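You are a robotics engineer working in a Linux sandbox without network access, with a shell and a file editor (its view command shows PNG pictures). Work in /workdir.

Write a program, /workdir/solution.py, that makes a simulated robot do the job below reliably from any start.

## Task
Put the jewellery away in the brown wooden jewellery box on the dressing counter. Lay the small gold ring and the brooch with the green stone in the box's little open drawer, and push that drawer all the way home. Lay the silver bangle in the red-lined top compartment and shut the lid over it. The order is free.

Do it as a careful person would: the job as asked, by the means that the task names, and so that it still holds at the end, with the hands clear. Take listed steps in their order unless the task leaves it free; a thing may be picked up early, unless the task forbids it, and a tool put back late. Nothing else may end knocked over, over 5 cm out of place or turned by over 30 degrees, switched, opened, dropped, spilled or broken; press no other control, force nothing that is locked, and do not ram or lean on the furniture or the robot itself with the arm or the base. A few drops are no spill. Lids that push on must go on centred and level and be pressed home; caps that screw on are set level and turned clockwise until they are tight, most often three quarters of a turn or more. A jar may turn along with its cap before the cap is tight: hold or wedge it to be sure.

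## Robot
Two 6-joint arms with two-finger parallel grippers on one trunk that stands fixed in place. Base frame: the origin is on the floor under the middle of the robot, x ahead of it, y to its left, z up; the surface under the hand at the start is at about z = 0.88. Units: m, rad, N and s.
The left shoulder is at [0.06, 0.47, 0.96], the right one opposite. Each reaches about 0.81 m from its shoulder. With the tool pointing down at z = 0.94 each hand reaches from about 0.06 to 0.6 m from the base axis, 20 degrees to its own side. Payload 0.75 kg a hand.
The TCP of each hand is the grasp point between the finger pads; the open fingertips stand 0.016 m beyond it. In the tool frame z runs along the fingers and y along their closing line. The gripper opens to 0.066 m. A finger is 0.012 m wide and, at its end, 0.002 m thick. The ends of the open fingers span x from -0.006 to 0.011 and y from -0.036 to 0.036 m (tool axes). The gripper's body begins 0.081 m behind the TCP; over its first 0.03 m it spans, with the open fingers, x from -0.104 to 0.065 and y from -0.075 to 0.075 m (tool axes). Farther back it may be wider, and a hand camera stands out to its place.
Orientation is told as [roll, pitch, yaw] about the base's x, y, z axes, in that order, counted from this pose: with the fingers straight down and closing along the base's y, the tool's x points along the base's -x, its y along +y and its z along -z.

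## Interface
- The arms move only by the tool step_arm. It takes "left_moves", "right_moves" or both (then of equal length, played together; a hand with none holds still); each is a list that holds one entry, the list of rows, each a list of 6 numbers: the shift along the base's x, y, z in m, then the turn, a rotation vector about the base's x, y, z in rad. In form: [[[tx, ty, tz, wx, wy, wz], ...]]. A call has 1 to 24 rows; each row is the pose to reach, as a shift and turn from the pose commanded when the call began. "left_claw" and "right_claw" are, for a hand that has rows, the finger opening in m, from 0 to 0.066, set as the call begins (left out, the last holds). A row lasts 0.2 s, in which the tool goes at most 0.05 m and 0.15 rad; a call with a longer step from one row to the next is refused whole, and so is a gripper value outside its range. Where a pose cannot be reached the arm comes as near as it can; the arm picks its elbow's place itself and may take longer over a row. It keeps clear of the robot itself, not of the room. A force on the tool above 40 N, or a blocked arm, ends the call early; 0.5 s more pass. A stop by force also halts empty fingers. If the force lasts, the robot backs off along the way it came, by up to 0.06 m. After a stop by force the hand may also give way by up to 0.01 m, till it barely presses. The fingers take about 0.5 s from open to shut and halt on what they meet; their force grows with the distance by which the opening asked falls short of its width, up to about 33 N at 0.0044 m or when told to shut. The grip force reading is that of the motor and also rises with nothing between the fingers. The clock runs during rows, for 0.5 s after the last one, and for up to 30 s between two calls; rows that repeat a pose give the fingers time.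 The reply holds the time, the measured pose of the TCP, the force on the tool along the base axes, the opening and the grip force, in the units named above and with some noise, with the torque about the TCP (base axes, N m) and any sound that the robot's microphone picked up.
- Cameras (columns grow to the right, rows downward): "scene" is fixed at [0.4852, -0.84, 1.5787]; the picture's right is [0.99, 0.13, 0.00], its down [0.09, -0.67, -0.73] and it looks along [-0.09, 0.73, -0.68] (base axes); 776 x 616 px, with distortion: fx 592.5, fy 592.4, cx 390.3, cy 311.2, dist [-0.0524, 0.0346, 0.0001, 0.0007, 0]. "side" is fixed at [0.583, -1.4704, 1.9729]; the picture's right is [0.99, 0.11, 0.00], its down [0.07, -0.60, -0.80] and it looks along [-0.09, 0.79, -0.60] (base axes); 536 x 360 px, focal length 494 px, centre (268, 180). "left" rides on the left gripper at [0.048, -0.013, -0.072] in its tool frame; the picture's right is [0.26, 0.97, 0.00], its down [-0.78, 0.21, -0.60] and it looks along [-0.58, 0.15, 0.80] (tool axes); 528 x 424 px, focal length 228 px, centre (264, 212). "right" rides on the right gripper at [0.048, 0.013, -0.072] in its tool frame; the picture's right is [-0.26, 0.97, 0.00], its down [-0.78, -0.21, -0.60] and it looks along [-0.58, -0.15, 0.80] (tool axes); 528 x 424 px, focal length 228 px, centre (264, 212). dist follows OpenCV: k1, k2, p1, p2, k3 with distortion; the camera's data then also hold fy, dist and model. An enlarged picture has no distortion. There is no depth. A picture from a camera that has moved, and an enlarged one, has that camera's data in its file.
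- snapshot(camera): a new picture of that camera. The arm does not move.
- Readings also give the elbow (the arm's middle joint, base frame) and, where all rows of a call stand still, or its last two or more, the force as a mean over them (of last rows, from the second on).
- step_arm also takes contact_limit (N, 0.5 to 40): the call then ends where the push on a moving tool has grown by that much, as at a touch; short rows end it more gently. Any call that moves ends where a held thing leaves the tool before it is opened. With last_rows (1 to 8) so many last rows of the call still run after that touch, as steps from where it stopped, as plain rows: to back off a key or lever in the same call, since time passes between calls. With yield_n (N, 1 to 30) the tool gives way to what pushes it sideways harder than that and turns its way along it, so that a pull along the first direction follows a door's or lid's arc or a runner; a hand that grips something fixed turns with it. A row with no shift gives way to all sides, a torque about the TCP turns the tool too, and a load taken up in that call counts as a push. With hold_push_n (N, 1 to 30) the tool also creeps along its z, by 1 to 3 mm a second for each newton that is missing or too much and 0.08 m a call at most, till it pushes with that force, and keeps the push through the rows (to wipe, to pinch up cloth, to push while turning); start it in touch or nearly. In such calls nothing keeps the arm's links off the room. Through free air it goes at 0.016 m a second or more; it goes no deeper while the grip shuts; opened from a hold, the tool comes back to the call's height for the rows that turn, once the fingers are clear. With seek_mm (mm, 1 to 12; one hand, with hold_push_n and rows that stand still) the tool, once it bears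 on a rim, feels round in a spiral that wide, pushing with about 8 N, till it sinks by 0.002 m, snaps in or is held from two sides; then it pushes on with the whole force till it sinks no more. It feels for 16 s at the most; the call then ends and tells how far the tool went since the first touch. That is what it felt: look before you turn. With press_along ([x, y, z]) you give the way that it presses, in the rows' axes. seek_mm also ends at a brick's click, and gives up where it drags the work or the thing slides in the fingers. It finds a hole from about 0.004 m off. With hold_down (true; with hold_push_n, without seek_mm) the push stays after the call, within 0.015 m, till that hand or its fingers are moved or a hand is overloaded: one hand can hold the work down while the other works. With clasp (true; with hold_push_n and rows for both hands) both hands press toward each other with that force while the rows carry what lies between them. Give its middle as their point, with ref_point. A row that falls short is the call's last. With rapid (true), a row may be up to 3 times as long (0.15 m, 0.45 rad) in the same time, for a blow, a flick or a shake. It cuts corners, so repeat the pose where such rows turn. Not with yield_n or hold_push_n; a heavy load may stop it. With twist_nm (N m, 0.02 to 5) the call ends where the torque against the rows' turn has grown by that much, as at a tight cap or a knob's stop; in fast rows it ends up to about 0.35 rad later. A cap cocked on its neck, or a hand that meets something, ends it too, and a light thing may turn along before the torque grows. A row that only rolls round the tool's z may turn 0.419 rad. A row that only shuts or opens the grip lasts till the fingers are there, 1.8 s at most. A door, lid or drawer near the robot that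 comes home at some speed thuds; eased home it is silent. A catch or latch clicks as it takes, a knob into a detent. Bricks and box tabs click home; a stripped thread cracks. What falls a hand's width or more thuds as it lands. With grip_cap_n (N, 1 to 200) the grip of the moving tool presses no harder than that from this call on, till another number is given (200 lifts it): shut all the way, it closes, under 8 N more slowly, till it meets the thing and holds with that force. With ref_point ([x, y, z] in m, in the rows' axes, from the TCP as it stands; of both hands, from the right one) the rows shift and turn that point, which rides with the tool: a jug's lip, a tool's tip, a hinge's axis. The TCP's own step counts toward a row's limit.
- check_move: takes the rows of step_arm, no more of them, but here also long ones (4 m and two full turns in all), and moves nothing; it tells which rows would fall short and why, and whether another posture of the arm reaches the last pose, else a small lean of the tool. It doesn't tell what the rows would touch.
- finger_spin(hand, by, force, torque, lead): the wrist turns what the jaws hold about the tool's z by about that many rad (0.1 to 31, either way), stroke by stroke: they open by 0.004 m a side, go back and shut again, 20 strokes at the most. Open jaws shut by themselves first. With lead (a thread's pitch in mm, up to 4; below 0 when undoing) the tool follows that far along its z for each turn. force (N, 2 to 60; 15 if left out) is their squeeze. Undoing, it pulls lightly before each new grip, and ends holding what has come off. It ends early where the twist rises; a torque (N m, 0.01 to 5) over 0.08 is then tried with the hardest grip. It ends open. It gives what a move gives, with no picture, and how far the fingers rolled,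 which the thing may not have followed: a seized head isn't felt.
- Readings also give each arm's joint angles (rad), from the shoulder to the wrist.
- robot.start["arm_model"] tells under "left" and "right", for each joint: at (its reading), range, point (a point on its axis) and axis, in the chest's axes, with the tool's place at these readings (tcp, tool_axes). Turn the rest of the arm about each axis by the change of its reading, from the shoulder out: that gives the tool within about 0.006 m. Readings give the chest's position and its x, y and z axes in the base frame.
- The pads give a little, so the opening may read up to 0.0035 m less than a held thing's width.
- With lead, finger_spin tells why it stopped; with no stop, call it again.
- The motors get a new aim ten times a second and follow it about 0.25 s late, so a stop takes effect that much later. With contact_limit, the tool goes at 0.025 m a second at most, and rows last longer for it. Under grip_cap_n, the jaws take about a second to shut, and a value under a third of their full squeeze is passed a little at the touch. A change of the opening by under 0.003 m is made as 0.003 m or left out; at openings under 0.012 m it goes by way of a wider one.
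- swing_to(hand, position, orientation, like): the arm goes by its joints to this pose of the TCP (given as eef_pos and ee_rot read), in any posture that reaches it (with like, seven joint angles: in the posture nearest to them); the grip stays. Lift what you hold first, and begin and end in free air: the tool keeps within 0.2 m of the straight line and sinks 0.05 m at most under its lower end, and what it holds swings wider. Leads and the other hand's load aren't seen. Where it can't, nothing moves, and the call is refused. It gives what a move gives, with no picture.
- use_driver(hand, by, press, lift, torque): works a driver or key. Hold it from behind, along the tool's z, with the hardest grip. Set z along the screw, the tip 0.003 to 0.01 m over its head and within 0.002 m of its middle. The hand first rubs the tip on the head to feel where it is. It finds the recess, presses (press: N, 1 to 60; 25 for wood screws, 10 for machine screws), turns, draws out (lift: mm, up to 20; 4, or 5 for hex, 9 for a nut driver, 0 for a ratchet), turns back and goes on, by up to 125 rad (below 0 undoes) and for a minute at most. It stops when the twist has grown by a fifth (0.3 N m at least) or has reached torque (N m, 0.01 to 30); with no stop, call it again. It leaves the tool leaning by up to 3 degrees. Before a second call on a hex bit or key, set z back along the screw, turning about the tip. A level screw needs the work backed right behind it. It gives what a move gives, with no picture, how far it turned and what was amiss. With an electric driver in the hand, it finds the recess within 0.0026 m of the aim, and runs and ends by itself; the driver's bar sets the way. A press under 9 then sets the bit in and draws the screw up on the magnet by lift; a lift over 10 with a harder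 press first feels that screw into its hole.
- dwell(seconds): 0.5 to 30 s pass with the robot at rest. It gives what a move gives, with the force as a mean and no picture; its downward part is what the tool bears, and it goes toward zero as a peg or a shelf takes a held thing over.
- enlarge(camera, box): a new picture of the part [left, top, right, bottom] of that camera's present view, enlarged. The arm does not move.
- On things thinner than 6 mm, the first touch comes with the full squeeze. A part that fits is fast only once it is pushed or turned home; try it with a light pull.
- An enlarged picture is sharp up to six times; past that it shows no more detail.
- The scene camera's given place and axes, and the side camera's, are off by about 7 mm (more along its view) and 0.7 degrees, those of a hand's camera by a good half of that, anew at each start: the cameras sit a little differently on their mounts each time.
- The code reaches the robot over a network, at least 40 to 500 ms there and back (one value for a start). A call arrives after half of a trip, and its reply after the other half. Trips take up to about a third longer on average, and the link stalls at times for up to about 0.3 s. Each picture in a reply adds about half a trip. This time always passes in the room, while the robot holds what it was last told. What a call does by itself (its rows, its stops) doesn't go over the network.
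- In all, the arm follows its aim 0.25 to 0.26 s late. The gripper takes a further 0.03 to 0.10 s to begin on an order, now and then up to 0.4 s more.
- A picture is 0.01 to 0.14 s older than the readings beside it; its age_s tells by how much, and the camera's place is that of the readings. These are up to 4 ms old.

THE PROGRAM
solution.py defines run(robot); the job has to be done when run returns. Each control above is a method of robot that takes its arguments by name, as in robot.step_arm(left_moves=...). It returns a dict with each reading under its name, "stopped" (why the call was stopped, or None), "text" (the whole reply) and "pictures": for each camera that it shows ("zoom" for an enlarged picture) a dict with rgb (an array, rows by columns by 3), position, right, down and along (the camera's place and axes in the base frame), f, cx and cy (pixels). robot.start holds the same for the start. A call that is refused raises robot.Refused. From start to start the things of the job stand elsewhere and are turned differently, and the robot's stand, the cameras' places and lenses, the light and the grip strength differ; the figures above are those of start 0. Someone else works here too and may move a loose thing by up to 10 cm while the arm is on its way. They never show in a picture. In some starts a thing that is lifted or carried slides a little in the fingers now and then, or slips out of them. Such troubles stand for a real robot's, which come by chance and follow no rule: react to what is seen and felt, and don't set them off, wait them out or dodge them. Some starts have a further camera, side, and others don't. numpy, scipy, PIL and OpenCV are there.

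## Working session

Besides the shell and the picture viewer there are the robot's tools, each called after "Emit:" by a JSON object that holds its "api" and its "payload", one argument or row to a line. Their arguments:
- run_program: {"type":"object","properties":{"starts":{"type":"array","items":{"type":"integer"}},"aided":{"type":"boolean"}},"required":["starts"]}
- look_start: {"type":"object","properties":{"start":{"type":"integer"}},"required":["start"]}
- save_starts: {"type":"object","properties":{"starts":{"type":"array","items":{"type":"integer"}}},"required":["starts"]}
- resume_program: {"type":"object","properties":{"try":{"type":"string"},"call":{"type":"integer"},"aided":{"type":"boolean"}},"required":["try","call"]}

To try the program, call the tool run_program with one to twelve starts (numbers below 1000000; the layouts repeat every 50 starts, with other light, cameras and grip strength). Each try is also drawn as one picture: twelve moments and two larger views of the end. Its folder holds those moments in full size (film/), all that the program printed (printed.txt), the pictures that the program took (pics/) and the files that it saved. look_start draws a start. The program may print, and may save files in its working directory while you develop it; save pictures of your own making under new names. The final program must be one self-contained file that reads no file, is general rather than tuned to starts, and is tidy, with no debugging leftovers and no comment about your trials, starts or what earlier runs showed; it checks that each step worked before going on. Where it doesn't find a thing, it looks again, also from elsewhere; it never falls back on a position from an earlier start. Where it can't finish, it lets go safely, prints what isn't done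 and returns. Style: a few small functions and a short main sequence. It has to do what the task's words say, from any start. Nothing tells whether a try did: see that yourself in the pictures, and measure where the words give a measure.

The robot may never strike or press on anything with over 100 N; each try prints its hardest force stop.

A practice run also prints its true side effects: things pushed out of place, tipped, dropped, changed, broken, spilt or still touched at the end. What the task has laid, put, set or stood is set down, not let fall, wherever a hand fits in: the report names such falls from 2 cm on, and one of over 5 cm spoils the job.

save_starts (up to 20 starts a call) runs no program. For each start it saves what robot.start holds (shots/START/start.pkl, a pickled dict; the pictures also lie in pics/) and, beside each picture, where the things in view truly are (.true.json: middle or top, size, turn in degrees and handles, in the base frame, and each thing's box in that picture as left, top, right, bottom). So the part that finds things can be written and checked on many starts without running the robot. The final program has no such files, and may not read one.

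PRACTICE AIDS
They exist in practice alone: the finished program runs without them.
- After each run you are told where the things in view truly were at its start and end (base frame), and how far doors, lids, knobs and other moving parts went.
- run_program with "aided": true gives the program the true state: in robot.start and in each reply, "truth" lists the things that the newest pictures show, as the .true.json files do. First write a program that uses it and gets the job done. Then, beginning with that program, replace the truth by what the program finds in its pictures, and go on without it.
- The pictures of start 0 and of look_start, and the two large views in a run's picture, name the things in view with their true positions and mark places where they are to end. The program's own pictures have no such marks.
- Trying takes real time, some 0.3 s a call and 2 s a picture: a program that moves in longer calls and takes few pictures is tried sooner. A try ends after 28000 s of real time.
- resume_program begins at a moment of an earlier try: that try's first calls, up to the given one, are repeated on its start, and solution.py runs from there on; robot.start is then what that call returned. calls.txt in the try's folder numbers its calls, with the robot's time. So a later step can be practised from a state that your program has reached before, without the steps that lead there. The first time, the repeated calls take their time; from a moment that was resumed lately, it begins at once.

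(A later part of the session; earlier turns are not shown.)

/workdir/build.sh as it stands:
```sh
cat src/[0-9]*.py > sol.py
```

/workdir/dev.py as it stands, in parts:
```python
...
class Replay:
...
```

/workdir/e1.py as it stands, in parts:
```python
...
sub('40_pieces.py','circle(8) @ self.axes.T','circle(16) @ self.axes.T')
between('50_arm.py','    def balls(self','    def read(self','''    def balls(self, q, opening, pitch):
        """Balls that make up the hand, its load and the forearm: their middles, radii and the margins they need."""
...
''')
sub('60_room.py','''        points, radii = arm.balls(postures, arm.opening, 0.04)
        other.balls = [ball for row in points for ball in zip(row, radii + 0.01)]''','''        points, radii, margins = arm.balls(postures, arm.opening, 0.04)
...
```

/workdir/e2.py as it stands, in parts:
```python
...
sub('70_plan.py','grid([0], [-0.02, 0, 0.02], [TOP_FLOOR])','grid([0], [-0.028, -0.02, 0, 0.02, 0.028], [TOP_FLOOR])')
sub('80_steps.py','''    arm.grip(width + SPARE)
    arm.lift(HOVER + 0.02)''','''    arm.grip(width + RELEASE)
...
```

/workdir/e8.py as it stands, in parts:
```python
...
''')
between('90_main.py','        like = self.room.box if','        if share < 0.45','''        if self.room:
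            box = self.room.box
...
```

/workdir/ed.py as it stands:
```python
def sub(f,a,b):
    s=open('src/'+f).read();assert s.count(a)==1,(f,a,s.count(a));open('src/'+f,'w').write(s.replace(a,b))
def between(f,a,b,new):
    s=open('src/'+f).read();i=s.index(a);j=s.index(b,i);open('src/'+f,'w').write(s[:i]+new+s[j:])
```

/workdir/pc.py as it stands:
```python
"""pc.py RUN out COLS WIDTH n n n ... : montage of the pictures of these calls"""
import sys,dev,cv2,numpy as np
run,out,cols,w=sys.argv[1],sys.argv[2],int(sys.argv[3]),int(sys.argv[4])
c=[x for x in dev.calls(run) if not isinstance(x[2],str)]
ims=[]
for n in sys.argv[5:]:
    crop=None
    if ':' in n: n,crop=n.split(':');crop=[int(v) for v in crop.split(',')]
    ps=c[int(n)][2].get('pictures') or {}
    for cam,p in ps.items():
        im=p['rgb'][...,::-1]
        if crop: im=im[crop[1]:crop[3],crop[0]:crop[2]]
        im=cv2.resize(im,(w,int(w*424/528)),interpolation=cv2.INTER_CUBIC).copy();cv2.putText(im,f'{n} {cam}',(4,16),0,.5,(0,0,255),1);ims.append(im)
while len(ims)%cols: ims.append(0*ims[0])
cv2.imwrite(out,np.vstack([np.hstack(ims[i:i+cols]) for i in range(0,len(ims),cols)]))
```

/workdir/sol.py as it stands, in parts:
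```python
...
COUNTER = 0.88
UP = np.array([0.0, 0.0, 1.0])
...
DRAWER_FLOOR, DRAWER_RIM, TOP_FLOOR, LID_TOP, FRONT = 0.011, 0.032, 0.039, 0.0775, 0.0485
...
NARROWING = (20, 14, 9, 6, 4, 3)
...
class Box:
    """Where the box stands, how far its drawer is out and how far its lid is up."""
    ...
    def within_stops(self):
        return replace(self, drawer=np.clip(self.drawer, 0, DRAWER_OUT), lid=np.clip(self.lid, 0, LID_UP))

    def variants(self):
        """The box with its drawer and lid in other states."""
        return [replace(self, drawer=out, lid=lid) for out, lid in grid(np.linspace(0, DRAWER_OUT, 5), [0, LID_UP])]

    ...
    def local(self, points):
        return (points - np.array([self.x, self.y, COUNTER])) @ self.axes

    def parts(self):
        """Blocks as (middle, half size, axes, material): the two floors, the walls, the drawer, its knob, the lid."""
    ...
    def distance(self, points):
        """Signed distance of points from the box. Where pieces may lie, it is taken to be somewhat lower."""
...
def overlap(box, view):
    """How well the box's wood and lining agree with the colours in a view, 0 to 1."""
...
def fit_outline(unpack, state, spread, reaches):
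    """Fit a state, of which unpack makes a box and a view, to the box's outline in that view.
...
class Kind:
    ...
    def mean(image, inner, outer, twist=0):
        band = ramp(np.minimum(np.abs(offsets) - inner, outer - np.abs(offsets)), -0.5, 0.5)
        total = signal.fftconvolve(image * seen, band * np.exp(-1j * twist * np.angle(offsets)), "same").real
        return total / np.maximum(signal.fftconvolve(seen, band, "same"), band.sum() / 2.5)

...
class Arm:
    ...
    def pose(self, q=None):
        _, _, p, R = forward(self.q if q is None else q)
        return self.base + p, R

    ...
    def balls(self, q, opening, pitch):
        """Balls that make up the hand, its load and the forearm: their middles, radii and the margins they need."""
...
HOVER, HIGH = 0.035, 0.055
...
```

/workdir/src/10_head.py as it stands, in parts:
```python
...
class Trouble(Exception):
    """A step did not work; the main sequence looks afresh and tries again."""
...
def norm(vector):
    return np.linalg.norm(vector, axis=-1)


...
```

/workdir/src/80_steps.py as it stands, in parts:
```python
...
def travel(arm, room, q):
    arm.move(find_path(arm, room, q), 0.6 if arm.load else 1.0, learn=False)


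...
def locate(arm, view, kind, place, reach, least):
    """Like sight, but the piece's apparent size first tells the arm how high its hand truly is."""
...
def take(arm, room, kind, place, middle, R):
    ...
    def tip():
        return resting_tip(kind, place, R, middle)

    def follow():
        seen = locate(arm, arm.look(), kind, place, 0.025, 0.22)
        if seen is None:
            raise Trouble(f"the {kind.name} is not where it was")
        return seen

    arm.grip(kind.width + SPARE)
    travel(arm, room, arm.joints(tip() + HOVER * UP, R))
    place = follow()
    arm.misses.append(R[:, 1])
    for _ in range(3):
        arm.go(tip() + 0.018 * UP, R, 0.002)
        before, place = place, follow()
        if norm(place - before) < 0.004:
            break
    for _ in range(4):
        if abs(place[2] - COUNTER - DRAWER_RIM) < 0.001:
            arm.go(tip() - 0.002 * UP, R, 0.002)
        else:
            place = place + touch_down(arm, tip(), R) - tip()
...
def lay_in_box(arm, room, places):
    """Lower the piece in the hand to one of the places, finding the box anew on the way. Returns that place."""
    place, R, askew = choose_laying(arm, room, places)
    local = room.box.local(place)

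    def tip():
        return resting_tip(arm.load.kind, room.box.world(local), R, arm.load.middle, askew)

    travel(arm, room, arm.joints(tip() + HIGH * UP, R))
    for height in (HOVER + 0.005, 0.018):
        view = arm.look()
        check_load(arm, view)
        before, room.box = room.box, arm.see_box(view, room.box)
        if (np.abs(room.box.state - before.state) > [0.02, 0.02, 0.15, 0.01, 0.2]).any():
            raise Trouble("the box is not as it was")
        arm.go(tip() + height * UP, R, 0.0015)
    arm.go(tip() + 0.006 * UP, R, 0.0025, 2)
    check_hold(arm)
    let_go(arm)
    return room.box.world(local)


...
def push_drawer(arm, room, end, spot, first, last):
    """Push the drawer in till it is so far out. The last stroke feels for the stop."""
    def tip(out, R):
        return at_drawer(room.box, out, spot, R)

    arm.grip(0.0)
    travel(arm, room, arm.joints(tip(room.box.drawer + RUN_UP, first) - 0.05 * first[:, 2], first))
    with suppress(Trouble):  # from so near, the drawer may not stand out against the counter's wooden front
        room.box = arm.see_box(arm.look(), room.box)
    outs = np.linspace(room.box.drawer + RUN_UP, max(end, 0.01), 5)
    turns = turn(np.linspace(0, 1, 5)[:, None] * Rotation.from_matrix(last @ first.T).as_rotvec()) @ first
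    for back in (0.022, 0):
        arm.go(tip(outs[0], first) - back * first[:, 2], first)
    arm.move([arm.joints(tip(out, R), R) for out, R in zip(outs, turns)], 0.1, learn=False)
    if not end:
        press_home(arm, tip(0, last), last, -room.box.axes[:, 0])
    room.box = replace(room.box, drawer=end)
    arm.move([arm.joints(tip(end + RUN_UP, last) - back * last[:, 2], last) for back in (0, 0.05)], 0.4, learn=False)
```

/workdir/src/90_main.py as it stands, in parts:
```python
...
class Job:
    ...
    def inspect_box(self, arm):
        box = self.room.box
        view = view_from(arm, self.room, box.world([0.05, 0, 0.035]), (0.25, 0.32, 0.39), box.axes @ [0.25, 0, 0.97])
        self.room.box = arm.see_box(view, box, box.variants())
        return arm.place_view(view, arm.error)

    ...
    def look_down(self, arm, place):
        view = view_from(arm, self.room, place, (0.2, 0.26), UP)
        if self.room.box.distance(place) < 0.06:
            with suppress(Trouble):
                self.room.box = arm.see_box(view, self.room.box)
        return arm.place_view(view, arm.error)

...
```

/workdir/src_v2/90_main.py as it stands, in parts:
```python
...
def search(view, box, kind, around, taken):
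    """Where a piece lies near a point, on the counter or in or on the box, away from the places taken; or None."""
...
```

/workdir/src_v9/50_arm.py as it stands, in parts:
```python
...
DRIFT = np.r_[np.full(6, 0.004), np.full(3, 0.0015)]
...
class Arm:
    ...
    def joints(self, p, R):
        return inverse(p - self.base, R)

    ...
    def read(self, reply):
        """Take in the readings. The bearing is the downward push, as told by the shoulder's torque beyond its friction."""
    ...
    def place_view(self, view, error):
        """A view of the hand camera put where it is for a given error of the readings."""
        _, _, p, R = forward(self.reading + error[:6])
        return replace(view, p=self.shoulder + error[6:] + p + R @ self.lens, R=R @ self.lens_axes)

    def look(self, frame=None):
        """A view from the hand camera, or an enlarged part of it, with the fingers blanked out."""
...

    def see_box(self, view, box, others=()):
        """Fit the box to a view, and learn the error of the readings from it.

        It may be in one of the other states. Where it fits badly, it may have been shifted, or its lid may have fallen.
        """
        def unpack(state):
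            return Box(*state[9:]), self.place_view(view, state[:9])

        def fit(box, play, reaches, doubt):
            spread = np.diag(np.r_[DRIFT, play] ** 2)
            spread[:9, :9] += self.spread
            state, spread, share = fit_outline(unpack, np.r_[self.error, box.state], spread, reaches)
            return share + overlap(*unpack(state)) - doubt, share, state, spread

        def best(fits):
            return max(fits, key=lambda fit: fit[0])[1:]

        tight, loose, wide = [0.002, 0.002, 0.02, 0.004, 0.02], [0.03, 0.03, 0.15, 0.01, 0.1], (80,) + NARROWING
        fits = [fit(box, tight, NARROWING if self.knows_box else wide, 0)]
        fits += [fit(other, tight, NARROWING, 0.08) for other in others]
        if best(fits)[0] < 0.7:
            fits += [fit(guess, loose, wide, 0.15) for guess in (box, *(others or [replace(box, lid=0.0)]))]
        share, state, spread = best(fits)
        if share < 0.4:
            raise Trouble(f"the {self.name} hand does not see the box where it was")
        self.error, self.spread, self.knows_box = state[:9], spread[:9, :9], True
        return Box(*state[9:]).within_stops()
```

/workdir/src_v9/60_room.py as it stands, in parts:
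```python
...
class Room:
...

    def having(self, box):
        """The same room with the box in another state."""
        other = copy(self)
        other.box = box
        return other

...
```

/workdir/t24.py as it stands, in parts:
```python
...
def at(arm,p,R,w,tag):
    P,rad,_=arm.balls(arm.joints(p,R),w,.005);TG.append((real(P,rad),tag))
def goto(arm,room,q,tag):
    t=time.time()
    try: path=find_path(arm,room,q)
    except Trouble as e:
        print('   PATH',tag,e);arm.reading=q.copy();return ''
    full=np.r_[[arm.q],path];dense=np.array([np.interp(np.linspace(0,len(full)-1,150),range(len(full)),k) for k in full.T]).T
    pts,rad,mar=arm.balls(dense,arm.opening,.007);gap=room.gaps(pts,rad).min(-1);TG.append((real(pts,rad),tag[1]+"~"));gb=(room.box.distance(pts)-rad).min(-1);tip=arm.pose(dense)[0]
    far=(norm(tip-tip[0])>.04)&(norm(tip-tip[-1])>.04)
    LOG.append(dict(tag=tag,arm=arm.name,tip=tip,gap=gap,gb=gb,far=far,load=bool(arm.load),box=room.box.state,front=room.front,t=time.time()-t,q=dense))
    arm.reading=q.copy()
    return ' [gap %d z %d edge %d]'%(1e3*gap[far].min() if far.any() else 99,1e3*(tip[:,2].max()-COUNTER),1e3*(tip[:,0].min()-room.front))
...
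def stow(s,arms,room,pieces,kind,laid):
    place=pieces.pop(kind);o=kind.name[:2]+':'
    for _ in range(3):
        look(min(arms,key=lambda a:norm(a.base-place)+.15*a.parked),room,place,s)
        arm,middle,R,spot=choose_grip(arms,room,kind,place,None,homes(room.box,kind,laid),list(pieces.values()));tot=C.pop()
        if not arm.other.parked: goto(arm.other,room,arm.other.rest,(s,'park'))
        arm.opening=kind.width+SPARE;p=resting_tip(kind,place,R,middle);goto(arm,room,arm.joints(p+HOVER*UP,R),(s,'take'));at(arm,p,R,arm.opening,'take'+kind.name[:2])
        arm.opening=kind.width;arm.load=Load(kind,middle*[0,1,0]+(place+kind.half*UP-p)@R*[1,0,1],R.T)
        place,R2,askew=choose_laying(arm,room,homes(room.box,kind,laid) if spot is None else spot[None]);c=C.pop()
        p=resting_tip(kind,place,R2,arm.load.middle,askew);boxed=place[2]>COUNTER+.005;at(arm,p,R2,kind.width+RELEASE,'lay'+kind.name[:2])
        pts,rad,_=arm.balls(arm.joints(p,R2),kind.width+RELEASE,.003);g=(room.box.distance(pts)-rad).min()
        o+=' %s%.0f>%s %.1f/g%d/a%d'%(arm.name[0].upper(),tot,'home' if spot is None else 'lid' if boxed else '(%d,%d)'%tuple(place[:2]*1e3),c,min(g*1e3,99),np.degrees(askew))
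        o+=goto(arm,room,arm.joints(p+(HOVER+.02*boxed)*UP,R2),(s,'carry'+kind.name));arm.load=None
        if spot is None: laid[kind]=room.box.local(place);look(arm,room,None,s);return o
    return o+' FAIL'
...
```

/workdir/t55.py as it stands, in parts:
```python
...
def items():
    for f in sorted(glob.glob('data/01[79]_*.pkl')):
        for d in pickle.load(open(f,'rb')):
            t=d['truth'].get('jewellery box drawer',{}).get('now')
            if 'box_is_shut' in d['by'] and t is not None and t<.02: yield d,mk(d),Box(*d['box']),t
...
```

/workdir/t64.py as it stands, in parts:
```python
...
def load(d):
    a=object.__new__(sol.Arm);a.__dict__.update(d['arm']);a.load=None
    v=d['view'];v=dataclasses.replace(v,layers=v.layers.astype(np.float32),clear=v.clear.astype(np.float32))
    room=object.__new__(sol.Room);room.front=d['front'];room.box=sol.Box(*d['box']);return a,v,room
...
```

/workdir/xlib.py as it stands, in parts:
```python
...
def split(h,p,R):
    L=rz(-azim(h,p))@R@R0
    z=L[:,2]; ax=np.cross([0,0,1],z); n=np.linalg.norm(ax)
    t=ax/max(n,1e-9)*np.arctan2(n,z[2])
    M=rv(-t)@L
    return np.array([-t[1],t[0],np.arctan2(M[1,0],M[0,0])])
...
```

```bash
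cd /workdir; cat > t67.py <<'E'
"""t67.py RUN N: the path that is planned at call N, in the box frame; saves the inputs"""
import sys,importlib.util,pickle,numpy as np,dev
np.set_printoptions(precision=0,suppress=True,linewidth=200)
run,N=sys.argv[1],int(sys.argv[2])
sp=importlib.util.spec_from_file_location('sol',f'runs/{run}/sol_used.py');sol=importlib.util.module_from_spec(sp);sys.modules['sol']=sol;sp.loader.exec_module(sol)
r=dev.Replay(run);fp=sol.find_path
def fp2(arm,room,goal):
    path=fp(arm,room,goal)
    if r.n>=N:
        p,R=arm.pose(path);pts,rad,_=arm.balls(path,arm.opening,.007);g=(room.box.distance(pts)-rad).min(-1)
        print(np.c_[room.box.local(p)*1e3,g*1e3,path[:,1:3]*1e3][-10:])
        arm.robot=arm.other.robot=None;pickle.dump((arm,room,goal),open(f'data/path_{run}.pkl','wb'));raise SystemExit
    return path
sol.find_path=fp2
sol.run(r)
E
export OMP_NUM_THREADS=1; python t67.py 033_start858 81 & python t67.py 021_start21 155 2>&1 | tail -12; wait
```

```text
Traceback (most recent call last):
  File "/workdir/t67.py", line 6, in <module>
    r=dev.Replay(run);fp=sol.find_path
  File "/workdir/dev.py", line 36, in __init__
    s.c=calls(run);s.start=s.c[0][2];s.n=0;s.last=s.start;s.truth={t['name']:t for t in s.start.get('truth') or []}
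                           ~~~^^^
IndexError: list index out of range
[[-105.   59.   67.   38.  909.  618.]
 [ -93.   44.   80.   28.  936.  527.]
 [ -72.   41.   94.   27.  924.  505.]
 [ -48.   42.  101.   30.  908.  513.]
 [ -27.   41.  104.   32.  908.  506.]
 [  -9.   36.  105.   33.  914.  493.]
 [   9.   31.  105.   33.  918.  487.]
 [  28.   27.  100.   28.  924.  492.]
 [  51.   28.   87.   15.  932.  522.]
 [  77.   35.   70.    9.  933.  583.]]
```

```bash
cd /workdir; python - <<'E'
from ed import *
sub('60_room.py','''    def having(self, box):''','''    def without_front(self, view):
        """A view with the counter's front blanked out, as that is wooden like the box."""
        rays = view.rays(np.dstack(np.meshgrid(*map(np.arange, view.clear.shape[::-1]))))
        slope = rays[..., 0] / np.maximum(-rays[..., 2], 1e-3)
        at_top, at_floor = (view.p[0] + slope * (view.p[2] - z) for z in (COUNTER, 0))
        return replace(view, clear=view.clear * ((at_top > self.front) | (at_floor < self.front - 0.05)))

    def having(self, box):''')
between('50_arm.py','    def see_box(self','        return Box(*state[9:]).within_stops()','''    def see_box(self, view, room, others=()):
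        """Fit the room's box to a view, and learn the error of the readings from it.

        It may be in one of the other states. Where it fits badly, it may have been shifted, or its lid may have fallen.
        """
        def unpack(state):
            return Box(*state[9:]), self.place_view(view, state[:9])

        def fit(box, play, reaches, doubt, least=0.4):
            spread = np.diag(np.r_[DRIFT, play] ** 2)
            spread[:9, :9] += self.spread
            state, spread, share = fit_outline(unpack, np.r_[self.error, box.state], spread, reaches)
            return [(share + overlap(*unpack(state)) - doubt, share, state, spread)] if share > least else []

        def best():
            return max(fits, key=lambda fit: fit[0])[1:]

        box, view = room.box, room.without_front(view)
        tight, loose, wide = [0.002, 0.002, 0.02, 0.004, 0.02], [0.03, 0.03, 0.15, 0.01, 0.1], (80,) + NARROWING
        fits = fit(box, tight, NARROWING if self.knows_box else wide, 0)
        for other in others:
            fits += fit(other, tight, NARROWING, 0.08)
        if not fits or best()[0] < 0.7:
            for guess in (box, *(others or [replace(box, lid=0.0)])):
                fits += fit(guess, loose, wide, 0.15 if guess is box else 0.2, 0.65)
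        if not fits:
            raise Trouble(f"the {self.name} hand does not see the box where it was")
        _, state, spread = best()
        self.error, self.spread, self.knows_box = state[:9], spread[:9, :9], True
''')
sub('80_steps.py','before, room.box = room.box, arm.see_box(view, room.box)','before, room.box = room.box, arm.see_box(view, room)')
sub('80_steps.py','room.box = arm.see_box(arm.look(), room.box)','room.box = arm.see_box(arm.look(), room)')
sub('80_steps.py',"# from so near, the drawer may not stand out against the counter's wooden front","# from so near, too little of the box's outline may show")
sub('90_main.py','arm.see_box(view, box, box.variants())','arm.see_box(view, self.room, box.variants())')
sub('90_main.py','arm.see_box(view, self.room.box)','arm.see_box(view, self.room)')
sub('80_steps.py','''    travel(arm, room, arm.joints(tip() + HIGH * UP, R))
    for height''','''    over_lid = room.box.local(arm.pose()[0])[0] < FRONT < local[0]
    travel(arm, room, arm.joints(tip() + (HIGH + 0.025 * over_lid) * UP, R))
    for height''')
s=open('t24.py').read()
s=s.replace("o+=goto(arm,room,arm.joints(p+(HOVER+.02*boxed)*UP,R2)","over=room.box.local(arm.pose()[0])[0]<FRONT<room.box.local(place)[0]\n        o+=goto(arm,room,arm.joints(p+(HOVER+.02*boxed+.025*(boxed and over))*UP,R2)")
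s=s.replace("gb=(room.box.distance(pts)-rad).min(-1)","gb=(true_box(room.box,pts)-rad).min(-1)")
s=s.replace("def at(","def true_box(box,P):\n    o=[]\n    for m,h,a,_ in box.parts():\n        d=np.abs((P-m)@a)-h;o.append(norm(np.maximum(d,0))+np.minimum(d.max(-1),0))\n    return np.min(o,0)\ndef at(")
open('t24.py','w').write(s)
E
sh build.sh; export OMP_NUM_THREADS=1; (python t64.py new '032*' all > o1.txt 2>&1 &); python t64.py new '033*' all > o2.txt 2>&1; sleep 15; cat o1.txt o2.txt | python -c "
import sys,re,numpy as np
E=[];S=[]
for l in sys.stdin:
    if 'TROUBLE' in l or 'best' not in l: print(l.strip());continue
    b=re.findall(r'\[([-\d. ]+)\]',l);sh=float(l.split('best (')[1].split(',')[0]);S.append(sh)
    e=np.array(b[0].split(),float) if len(b)>1 else None;d=np.array(b[-1].split(),float);dr=float(l.split(' [(')[0].split()[-1])
    if e is not None: E.append(e)
    if sh<.7 or e is not None and abs(e).max()>4.5 or abs(dr)>4: print(l.strip())
E=np.array(E);print(len(S),np.percentile(S,[1,5,50]),E.mean(0),E.std(0))
"
```

```text
start101 262 push_dr new 0.14  [-0.7 -0.2] 0.2 -0.7 [(0.66, 0.89)] best (0.66, 0.89)
start152 240 push_dr new 0.09  [-0.1  0. ] -0.4 0.0 [(0.68, 0.81)] best (0.68, 0.81)
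start307 61 lay_in_ new 0.00 [ 2.2 -1.4  2.3] [0.  0.1] -0.0 0.0 [(0.66, 0.83)] best (0.67, 0.83)
start307 63 lay_in_ new 0.00 [ 2.3 -2.   2.8] [-0.1  0. ] -0.0 0.0 [(0.67, 0.81)] best (0.68, 0.81)
start410 164 lay_in_ new 0.00 [-1.3  0.8  6.9] [ 0.6 -0.2] -0.1 -0.3 [(0.97, 0.82)] best (0.97, 0.82)
start410 167 lay_in_ new 0.00 [-0.7  0.4  6.6] [-0.1 -0. ] -0.0 -0.4 [(0.98, 0.85)] best (0.98, 0.85)
start410 235 lay_in_ new 0.00 [0.1 0.  1.9] [ 0.2 -0.3] 0.3 0.0 [(0.67, 0.73)] best (0.67, 0.73)
start410 268 push_dr new 0.00  [0.6 0.2] -0.1 1.2 [(0.66, 0.78)] best (0.66, 0.78)
start462 79 lay_in_ new 0.00 [ 1.8 -1.3  3.9] [0.1 0. ] -0.0 0.0 [(0.68, 0.85)] best (0.69, 0.85)
start566 33 lay_in_ new 0.00 [3.5 3.3 9.6] [-0.1  0.1] -0.0 0.0 [(0.88, 0.8)] best (0.88, 0.8)
start566 36 lay_in_ new 0.00 [3.4 3.5 9.5] [ 0.  -0.1] -0.0 0.0 [(0.84, 0.77)] best (0.84, 0.77)
start566 110 lay_in_ new 0.00 [ 2.2 -1.   5.1] [0.  0.1] 0.1 0.0 [(0.89, 0.87)] best (0.89, 0.87)
start566 113 lay_in_ new 0.00 [ 4.1 -0.   6.2] [0. 0.] -0.1 0.0 [(0.95, 0.83)] best (0.95, 0.83)
start1015 75 lay_in_ new 0.00 [2.  0.1 1.3] [ 0.  -0.1] -0.1 -0.1 [(0.64, 0.87)] best (0.67, 0.87)
start1015 126 inspect new 0.00  [0.1 0. ] -0.0 -4.1 [(0.76, 0.7)] best (0.76, 0.7)
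start1068 149 lay_in_ new 0.26 [4.9 0.9 0.8] [ 0.4 -0.1] -0.0 0.0 [(0.99, 0.9)] best (0.99, 0.9)
start1120 68 lay_in_ new 0.00 [ 5.3 -1.8  9.5] [0.1 0.3] 0.3 0.0 [(0.91, 0.89)] best (0.91, 0.89)
start1120 70 lay_in_ new 0.00 [ 5.6 -1.3  8.9] [-0.1 -0. ] -0.1 0.0 [(0.87, 0.91)] best (0.87, 0.91)
start1120 227 lay_in_ new 0.20 [ 3.   2.5 -4.2] [-0.3  0.4] -0.4 -0.3 [(0.5, 0.9)] best (0.5, 0.9)
start1120 325 push_dr new 0.15  [-0.3  0. ] 1.0 0.0 [(0.56, 0.8)] best (0.62, 0.8)
start1120 333 push_dr new 0.13  [ 0.3 -1.7] 0.8 -4.1 [(0.89, 0.78)] best (0.89, 0.78)
start1222 73 lay_in_ new 0.00 [ 2.9 -5.2  3.8] [0.7 0.1] 0.1 -1.1 [(0.69, 0.85)] best (0.69, 0.85)
start1222 75 lay_in_ new 0.00 [ 1.7 -5.3  3.8] [0.1 0.1] 0.1 -1.1 [(0.82, 0.84)] best (0.82, 0.84)
start1222 261 push_dr new 0.00  [0.9 0.8] -0.0 0.6 [(0.68, 0.79)] best (0.68, 0.79)
start1273 73 lay_in_ new 0.00 [ 2.5 -0.7  7.5] [0.2 0. ] -0.1 -0.5 [(0.7, 0.84)] best (0.7, 0.84)
start1273 76 lay_in_ new 0.00 [ 3.6 -2.4  9.3] [-0.  -0.1] 0.1 -0.5 [(0.8, 0.8)] best (0.8, 0.8)
start1273 150 lay_in_ new 0.00 [ 4.9 -1.6  1.5] [-0.1  0.1] -0.1 0.0 [(0.86, 0.75)] best (0.86, 0.75)
start805 34 lay_in_ new 0.00 [2.3 2.2 2.9] [ 0.  -0.1] -0.0 0.0 [(0.68, 0.74)] best (0.69, 0.74)
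start805 115 lay_in_ new 0.00 [4.6 0.8 1.7] [-0.2 -0.2] 0.1 -0.2 [(0.88, 0.77)] best (0.88, 0.77)
start805 158 push_dr new 0.00  [ 2.8 -1.5] 3.2 -4.7 [(0.62, 0.75)] best (0.87, 0.75)
start858 84 lay_in_ new 0.10 [ 4.4  5.5 -7.4] [-0.1  0.5] -0.4 0.0 [(0.67, 0.86)] best (0.73, 0.87)
start858 89 lay_in_ new 0.14 TROUBLE [(0.0, 0.87)] best (0.38, 0.88)
start858 196 push_dr new 0.08 TROUBLE [(0.0, 0.87)] best (0.0, 0.87)
start963 69 lay_in_ new 0.00 [ 1.7 -0.9  6. ] [ 0.3 -0.4] 0.1 -1.9 [(0.79, 0.85)] best (0.79, 0.85)
start963 74 lay_in_ new 0.00 [ 2.1 -0.6  5.5] [ 0.  -0.1] 0.1 -1.9 [(0.79, 0.82)] best (0.79, 0.82)
418 [0.67 0.74 0.92] [1.57151515 0.02181818 2.19575758] [1.63224352 1.36030624 2.07344981]
```

```bash
cd /workdir; export OMP_NUM_THREADS=1; (python t24.py "range(0,20)" /tmp/a.pk > o1.txt 2>&1 &) ; (python t24.py "range(20,40)" /tmp/b.pk > o2.txt 2>&1 &); grep -B6 -A0 TROUBLE runs/033_start1120/trace.txt | cut -c1-165; grep -B4 TROUBLE runs/033_start1171/trace.txt | cut -c1-165; grep -E '^22[3-9]' runs/033_start1120/trace.txt | cut -c1-165
```

```text
152 226.0   height -3.5 -> -1.2 moved [0.9 0.7 2.3]
152 226.0   sight brooch [ 0.1 -0.2  0. ] [(1.0, [457, 24, 885])] T [464.  24. 883.] tilt 0 
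153 234.1     mv r 36 tip [ 150.4 -587.9 1095.1] e [-0.2  6.3  1.7] F [ 7. -6.  8.] bear -30.1 bend 1.86
153 234.1 TAKE left brooch [456.8  24.1 882. ] 0.0 (yaw -30 roll 0 pitch -15)
155 240.5     mv l 47 tip [457.   22.2 919.5] e [-0.9 -1.3  1.2] F [-17.  18.  -3.] bear -12.5 bend 0.66
156 240.5   sight brooch None [(1.0, [424, 41, 885])] T [396.  59. 883.] tilt 0 
156 240.5 TROUBLE in take the brooch is not where it was
--
177 278.6   touch off 2.2
178 278.6   sight brooch [-0.2 -1.2  0. ] [(1.0, [391, 57, 887])] T [396.  59. 883.] tilt 0 
179 280.4     grip 0.0333 33.5
180 282.0     mv l 1 tip [392.8  59.4 914.5] e [ 0.1 -0.2 -6. ] F [-1. -0. -9.] bear -16.5 bend 0.80
180 282.0 took [ 1.6  0.  -2.1] 0.0343
180 282.0 LAY left [323.3 188.2 891. ] local [ 76. -28.  11.] (yaw 30 roll 8 pitch -22) askew 11
181 286.1 TROUBLE in send the left arm was stopped: stopped in row 10 (left hand): the held thing left the tool; the commanded pose is now the measured one
--
338 550.1     mv r 1 tip [336.3 170.6 894.1] e [-3.4  3.2 -0.4] F [-13. -31.   1.] bear -8.3 bend 0.77
339 551.1     mv r 1 tip [336.7 170.7 894.1] e [-4.8  2.6 -0.4] F [-5. -5.  5.] bear -2.1 bend 0.77
340 552.2     mv r 1 tip [339.3 171.7 893.3] e [-4.1  2.9 -1.2] F [-12. -28.   1.] bear -8.0 bend 0.75
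341 553.2     mv r 1 tip [340.3 172.1 893.3] e [-4.9  2.5 -1.2] F [-14. -31.   0.] bear -8.8 bend 0.74
342 554.2     mv r 1 tip [342.4 172.9 893.4] e [-4.8  2.6 -1.2] F [-15. -32.   0.] bear -8.8 bend 0.73
343 555.2     mv r 1 tip [344.6 174.  893.3] e [-4.4  3.  -1.2] F [-15. -32.  -0.] bear -9.6 bend 0.71
344 556.6 TROUBLE in send the right arm was stopped: stopped in row 1 (right hand): the force on the tool passed its limit at 40 N (the readings are from after the s
 48  92.6   see_box l [0.97, 0.16, 0.86, 0.18, 0.79, 0.18, 0.75, 0.38, 0.88, 0.5, 0.97] dtip [-7.9  2.9  7.6] [276.9  66.8] yaw 110.4 drawer 59.8 lid 85.0 T [282.  6
 48  92.6 TAKE left bangle [301.2 -99.7 882. ] -32.0 (yaw 150 roll 0 pitch 38)
 51 105.4     mv l 26 tip [ 285.7 -130.3  924.7] e [-1.9 -1.5  4.6] F [  2. -16.   2.] bear -4.5 bend 0.76
 52 105.4   sight bangle None [(0.2, [294, -100, 886])] T [306. -98. 884.] tilt 0 
 52 105.4 TROUBLE in take the bangle is not where it was
223 365.6   sight brooch [ 3.  -0.8  0. ] [(0.75, [434, 151, 955])] T [446. 152. 961.] tilt 0 
224 367.5     grip 0.0333 33.2
225 369.1     mv l 1 tip [437.1 152.6 986.3] e [ 1.3  0.3 -2.2] F [-0. -0. -9.] bear -17.2 bend 1.20
225 369.1 took [ 0.1  0.  -1.7] 0.0333
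225 369.1 LAY left [342.5 128.6 891. ] local [80. 35. 11.] (yaw 15 roll -8 pitch -15) askew 8
226 373.2     mv l 8 tip [342.2 130.  951.7] e [-0.9  1.5  2. ] F [ 11. -13.   1.] bear -10.0 bend 1.50
227 373.2   sight brooch [-0.5  0.1  0. ] [(0.36, [0, 0, 0])] T [352. 132. 958.] tilt 9 
227 373.2   see_box l [0.72] dtip [ 0.2 -2.   6.8] [404.9 189.9] yaw 200.9 drawer 59.8 lid 0.0 T [412. 192.] 201.0 0.06 -0.0
228 375.3     mv l 1 tip [343.7 128.6 935.3] e [-0.  -0.1  0.6] F [ 0. -1.  5.] bear -5.8 bend 1.52
229 375.3   sight brooch [ 2.6 -1.5  0. ] [(0.74, [3, -2, 0])] T [354. 132. 935.] tilt 8 
229 375.3   see_box l [0.7] dtip [0.3 0.4 0.4] [404.9 189.7] yaw 200.9 drawer 59.3 lid 0.0 T [412. 192.] 201.0 0.06 -0.0
```

```bash
cd /workdir; python - <<'E'
import glob,re,numpy as np,collections
S=collections.defaultdict(list)
for f in sorted(glob.glob('runs/0[23]*/trace.txt')):
    if f[5:8]<'020' or '022'<=f[5:8]<='031': continue
    for l in open(f):
        m=re.search(r'sight (\w+) .*?\[\(([\d.]+), \[(.*?)\]\)\]',l)
        if m:
            z=int(m.group(3).split(',')[2])
            if z>100: S[m.group(1),'box' if z>892 else 'counter'].append((float(m.group(2)),f[5:-10],l.split()[0]))
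for k,v in S.items():
    v.sort();print(k,len(v),np.percentile([x[0] for x in v],[1,5,50]).round(2),[x for x in dict(((x[1]),x) for x in v[:14][::-1]).values()][::-1][:6])
E
python pc.py 033_start1171 v/a.png 3 400 52 $(grep 'sight bangle' runs/033_start1171/trace.txt | awk '$1>52{print $1}' | uniq | head -2); grep 'sight bangle' runs/033_start1171/trace.txt | cut -c1-130
```

```text
('bangle', 'counter') 569 [0.27 0.53 0.87] [(0.26, '032_start462', '51'), (0.2, '033_start1171', '52'), (0.21, '020_start15', '49'), (0.27, '021_start21', '52'), (0.27, '033_start1015', '53'), (0.32, '033_start1222', '59')]
('bangle', 'box') 96 [0.9  0.94 1.  ] [(0.9, '020_start16', '45'), (0.9, '032_start566', '44'), (0.94, '020_start17', '49'), (0.93, '021_start4', '80'), (0.95, '033_start1015', '83'), (0.98, '032_start101', '77')]
('brooch', 'counter') 552 [0.28 0.89 1.  ] [(0.18, '020_start1', '136'), (0.05, '021_start39', '95'), (0.45, '020_start20', '104'), (0.72, '032_start101', '108'), (0.74, '033_start805', '73'), (0.77, '020_start24', '66')]
('brooch', 'box') 158 [0.51 0.7  0.99] [(0.63, '032_start566', '94'), (0.73, '021_start29', '157'), (0.06, '033_start1120', '195'), (0.67, '021_start38', '153'), (0.46, '033_start911', '151')]
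('ring', 'counter') 506 [0.77 0.94 0.99] [(0.76, '021_start36', '236'), (0.55, '032_start566', '174'), (0.77, '020_start20', '167'), (0.74, '020_start24', '122'), (0.84, '020_start1', '196'), (0.88, '033_start753', '147')]
('ring', 'box') 161 [0.06 0.94 0.99] [(0.05, '033_start1068', '277'), (0.93, '021_start38', '220'), (0.93, '033_start963', '217'), (0.94, '033_start911', '217'), (0.95, '020_start16', '157'), (0.95, '021_start2', '247')]
 14  32.0   sight bangle [0.4 2.2 0. ] [(0.9, [506, -457, 886])] T [ 510. -460.  888.] tilt 0 
 14  32.0   sight bangle [1.8 0.2 0. ] [(0.9, [505, -457, 886])] T [ 510. -460.  888.] tilt 0 
 18  48.3   sight bangle [-0.8 -3.6  0. ] [(0.98, [504, -461, 886])] T [ 510. -460.  888.] tilt 0 
 18  48.3   sight bangle [-1.7 -0.6  0. ] [(0.97, [504, -460, 886])] T [ 510. -460.  888.] tilt 0 
 20  50.0   sight bangle [ 0.4 -0.2  0. ] [(0.98, [505, -461, 886])] T [ 510. -460.  888.] tilt 0 
 20  50.0   sight bangle [-1.3 -0.5  0. ] [(0.95, [504, -460, 886])] T [ 510. -460.  888.] tilt 0 
 28  57.6   sight bangle [0.5 0.9 0. ] [(0.77, [505, -459, 890])] T [ 510. -460.  888.] tilt 0 
 44  80.5   sight bangle [ 0.9 -0.6  0. ] [(0.67, [301, -100, 886])] T [306. -98. 884.] tilt 0 
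 44  80.5   sight bangle [ 0.9 -0.7  0. ] [(0.67, [301, -100, 886])] T [306. -98. 884.] tilt 0 
 52 105.4   sight bangle None [(0.2, [294, -100, 886])] T [306. -98. 884.] tilt 0 
 61 128.5   sight bangle [ 0.5 -1.   0. ] [(0.75, [301, -98, 886])] T [306. -98. 884.] tilt 0 
 61 128.5   sight bangle [ 0.8 -0.4  0. ] [(0.75, [301, -98, 886])] T [306. -98. 884.] tilt 0 
 66 147.5   sight bangle [-5.3 -1.6  0. ] [(0.26, [295, -99, 886])] T [306. -98. 884.] tilt 0 
 66 147.5   sight bangle [-2.4  0.9  0. ] [(0.27, [296, -100, 886])] T [306. -98. 884.] tilt 0 
 68 149.3   sight bangle [-0.1  2.   0. ] [(0.57, [296, -98, 886])] T [306. -98. 884.] tilt 0 
 68 149.3   sight bangle [0.8 1.8 0. ] [(0.56, [296, -98, 886])] T [306. -98. 884.] tilt 0 
 79 160.3   sight bangle [-1.   0.4  0. ] [(0.56, [295, -98, 890])] T [306. -98. 884.] tilt 0 
 83 169.1   sight bangle [-3.5 -0.1  0. ] [(0.79, [-4, 0, 0])] T [284.  67. 988.] tilt 11 
 88 174.3   sight bangle [-0.6 -1.9  0. ] [(0.81, [-1, -2, 0])] T [283.  65. 968.] tilt 11 
 98 186.1   sight bangle [0.1 0.6 0. ] [(1.0, [277, 64, 924])] T [281.  68. 923.] tilt 0 
 98 186.1   sight bangle [ 1.1 -2.6  0. ] [(1.0, [276, 65, 924])] T [281.  68. 923.] tilt 0 
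```

View /workdir/v/a.png

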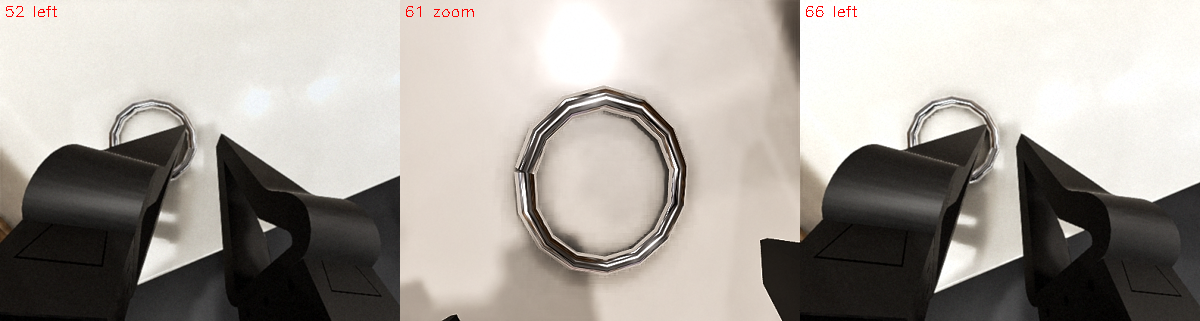

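```bash
cd /workdir; python - <<'E'
import glob,re,numpy as np
W=[];Z=[]
for f in sorted(glob.glob('runs/0[23]*/trace.txt')):
    for l in open(f):
        if 'bangle' not in l or ' T [' not in l: continue
        t=np.array(re.search(r' T \[(.*?)\]',l).group(1).split(),float)
        if 'cand bangle' in l or 'sight bangle' in l:
            for s,p in re.findall(r'\(([\d.]+), \[(.*?)\]\)',l):
                p=np.array(p.split(','),float)
                if p[2]>100 and np.linalg.norm((p-t)[:2])>45: (W if 'cand' in l else Z).append((float(s),f[5:-10],l.split()[0]))
print(sorted(W)[::-1][:8]);print(sorted(Z)[::-1][:8])
E
```

```text
[(0.5, '020_start1', '82'), (0.47, '032_start101', '76'), (0.45, '032_start256', '45'), (0.42, '021_start29', '41'), (0.4, '033_start858', '12'), (0.39, '021_start31', '12'), (0.38, '032_start152', '12'), (0.37, '020_start0', '12')]
[(0.38, '031_start61', '296'), (0.37, '031_start50', '269'), (0.36, '031_start61', '144'), (0.35, '031_start61', '219'), (0.34, '031_start50', '108'), (0.33, '031_start50', '181'), (0.31, '031_start50', '189'), (0.3, '031_start58', '48')]
```

```bash
cd /workdir; python - <<'E'
from ed import *
sub('80_steps.py','locate(arm, arm.look(), kind, place, 0.025, 0.22)','locate(arm, arm.look(), kind, place, 0.025, 0.15 if kind is BANGLE else 0.22)')
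sub('80_steps.py','''    place = follow()
    arm.misses.append(R[:, 1])
''','''    arm.misses.append(R[:, 1])
    place = follow()
''')
E
sleep 500; cat o1.txt o2.txt | wc -l
```

```text
40
```

```bash
cd /workdir; sh build.sh; grep -c . o1.txt o2.txt; grep -E 'PATH|no hand|FAIL' o1.txt o2.txt | cut -c1-200; cat > t68.py <<'E'
import pickle,numpy as np,collections
L=pickle.load(open('/tmp/a.pk','rb'))+pickle.load(open('/tmp/b.pk','rb'));G=collections.defaultdict(list)
for l in L:
    g=l['gb'];i=g.argmin();G[l['tag'][1]].append((round(1e3*g[i],1),l['tag'][0],l['arm'][0],int(i),round(1e3*g[0]),round(1e3*g[-1])))
for k,v in G.items(): print(k,len(v),[tuple(map(lambda x:x if isinstance(x,str) else float(x),x)) for x in sorted(v)[:6]])
E
python t68.py
```

```text
o1.txt:20
o2.txt:20
view 356 [(-4.0, 15.0, 'l', 5.0, -4.0, 95.0), (-4.0, 34.0, 'r', 0.0, -4.0, 119.0), (-1.9, 30.0, 'l', 0.0, -2.0, 93.0), (8.7, 24.0, 'r', 0.0, 9.0, 95.0), (9.1, 21.0, 'l', 0.0, 9.0, 117.0), (10.3, 25.0, 'r', 0.0, 10.0, 105.0)]
take 196 [(15.5, 7.0, 'l', 149.0, 312.0, 16.0), (16.1, 31.0, 'l', 149.0, 324.0, 16.0), (16.2, 18.0, 'l', 149.0, 347.0, 16.0), (17.2, 11.0, 'l', 149.0, 404.0, 17.0), (17.7, 31.0, 'l', 149.0, 372.0, 18.0), (18.3, 23.0, 'l', 149.0, 323.0, 18.0)]
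carrybangle 65 [(8.7, 27.0, 'r', 149.0, 288.0, 9.0), (8.7, 35.0, 'r', 149.0, 262.0, 9.0), (8.7, 37.0, 'l', 149.0, 26.0, 9.0), (8.8, 15.0, 'l', 149.0, 25.0, 9.0), (8.9, 0.0, 'r', 149.0, 288.0, 9.0), (8.9, 2.0, 'l', 149.0, 90.0, 9.0)]
park 259 [(19.4, 26.0, 'l', 5.0, 37.0, 471.0), (20.0, 8.0, 'l', 6.0, 37.0, 408.0), (22.3, 18.0, 'r', 5.0, 37.0, 548.0), (23.1, 34.0, 'r', 7.0, 35.0, 556.0), (23.4, 20.0, 'r', 11.0, 43.0, 631.0), (24.5, 27.0, 'l', 19.0, 37.0, 421.0)]
lid 40 [(22.9, 35.0, 'l', 148.0, 385.0, 24.0), (25.8, 0.0, 'l', 147.0, 457.0, 28.0), (26.0, 16.0, 'r', 149.0, 67.0, 26.0), (26.0, 32.0, 'l', 149.0, 72.0, 26.0), (28.3, 12.0, 'l', 149.0, 117.0, 28.0), (28.3, 24.0, 'l', 149.0, 363.0, 28.0)]
carrybrooch 66 [(3.7, 37.0, 'r', 147.0, 310.0, 5.0), (4.4, 25.0, 'r', 148.0, 304.0, 5.0), (5.0, 2.0, 'l', 149.0, 97.0, 5.0), (5.0, 24.0, 'r', 149.0, 300.0, 5.0), (5.0, 34.0, 'l', 149.0, 47.0, 5.0), (5.2, 0.0, 'r', 149.0, 247.0, 5.0)]
carryring 65 [(8.6, 37.0, 'r', 146.0, 350.0, 10.0), (9.3, 25.0, 'r', 147.0, 343.0, 10.0), (10.0, 2.0, 'l', 149.0, 80.0, 10.0), (10.1, 0.0, 'r', 149.0, 280.0, 10.0), (10.1, 3.0, 'r', 149.0, 325.0, 10.0), (10.1, 5.0, 'r', 149.0, 182.0, 10.0)]
hold 40 [(34.3, 1.0, 'r', 149.0, 593.0, 34.0), (34.8, 19.0, 'r', 149.0, 560.0, 35.0), (35.0, 2.0, 'l', 149.0, 107.0, 35.0), (35.0, 8.0, 'r', 149.0, 105.0, 35.0), (35.0, 9.0, 'l', 149.0, 110.0, 35.0), (35.0, 12.0, 'r', 149.0, 495.0, 35.0)]
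push 80 [(24.0, 17.0, 'r', 23.0, 36.0, 44.0), (24.3, 38.0, 'l', 37.0, 36.0, 44.0), (25.2, 6.0, 'r', 19.0, 36.0, 44.0), (25.5, 14.0, 'r', 19.0, 36.0, 44.0), (26.5, 11.0, 'l', 33.0, 35.0, 43.0), (28.3, 16.0, 'l', 18.0, 36.0, 44.0)]
```

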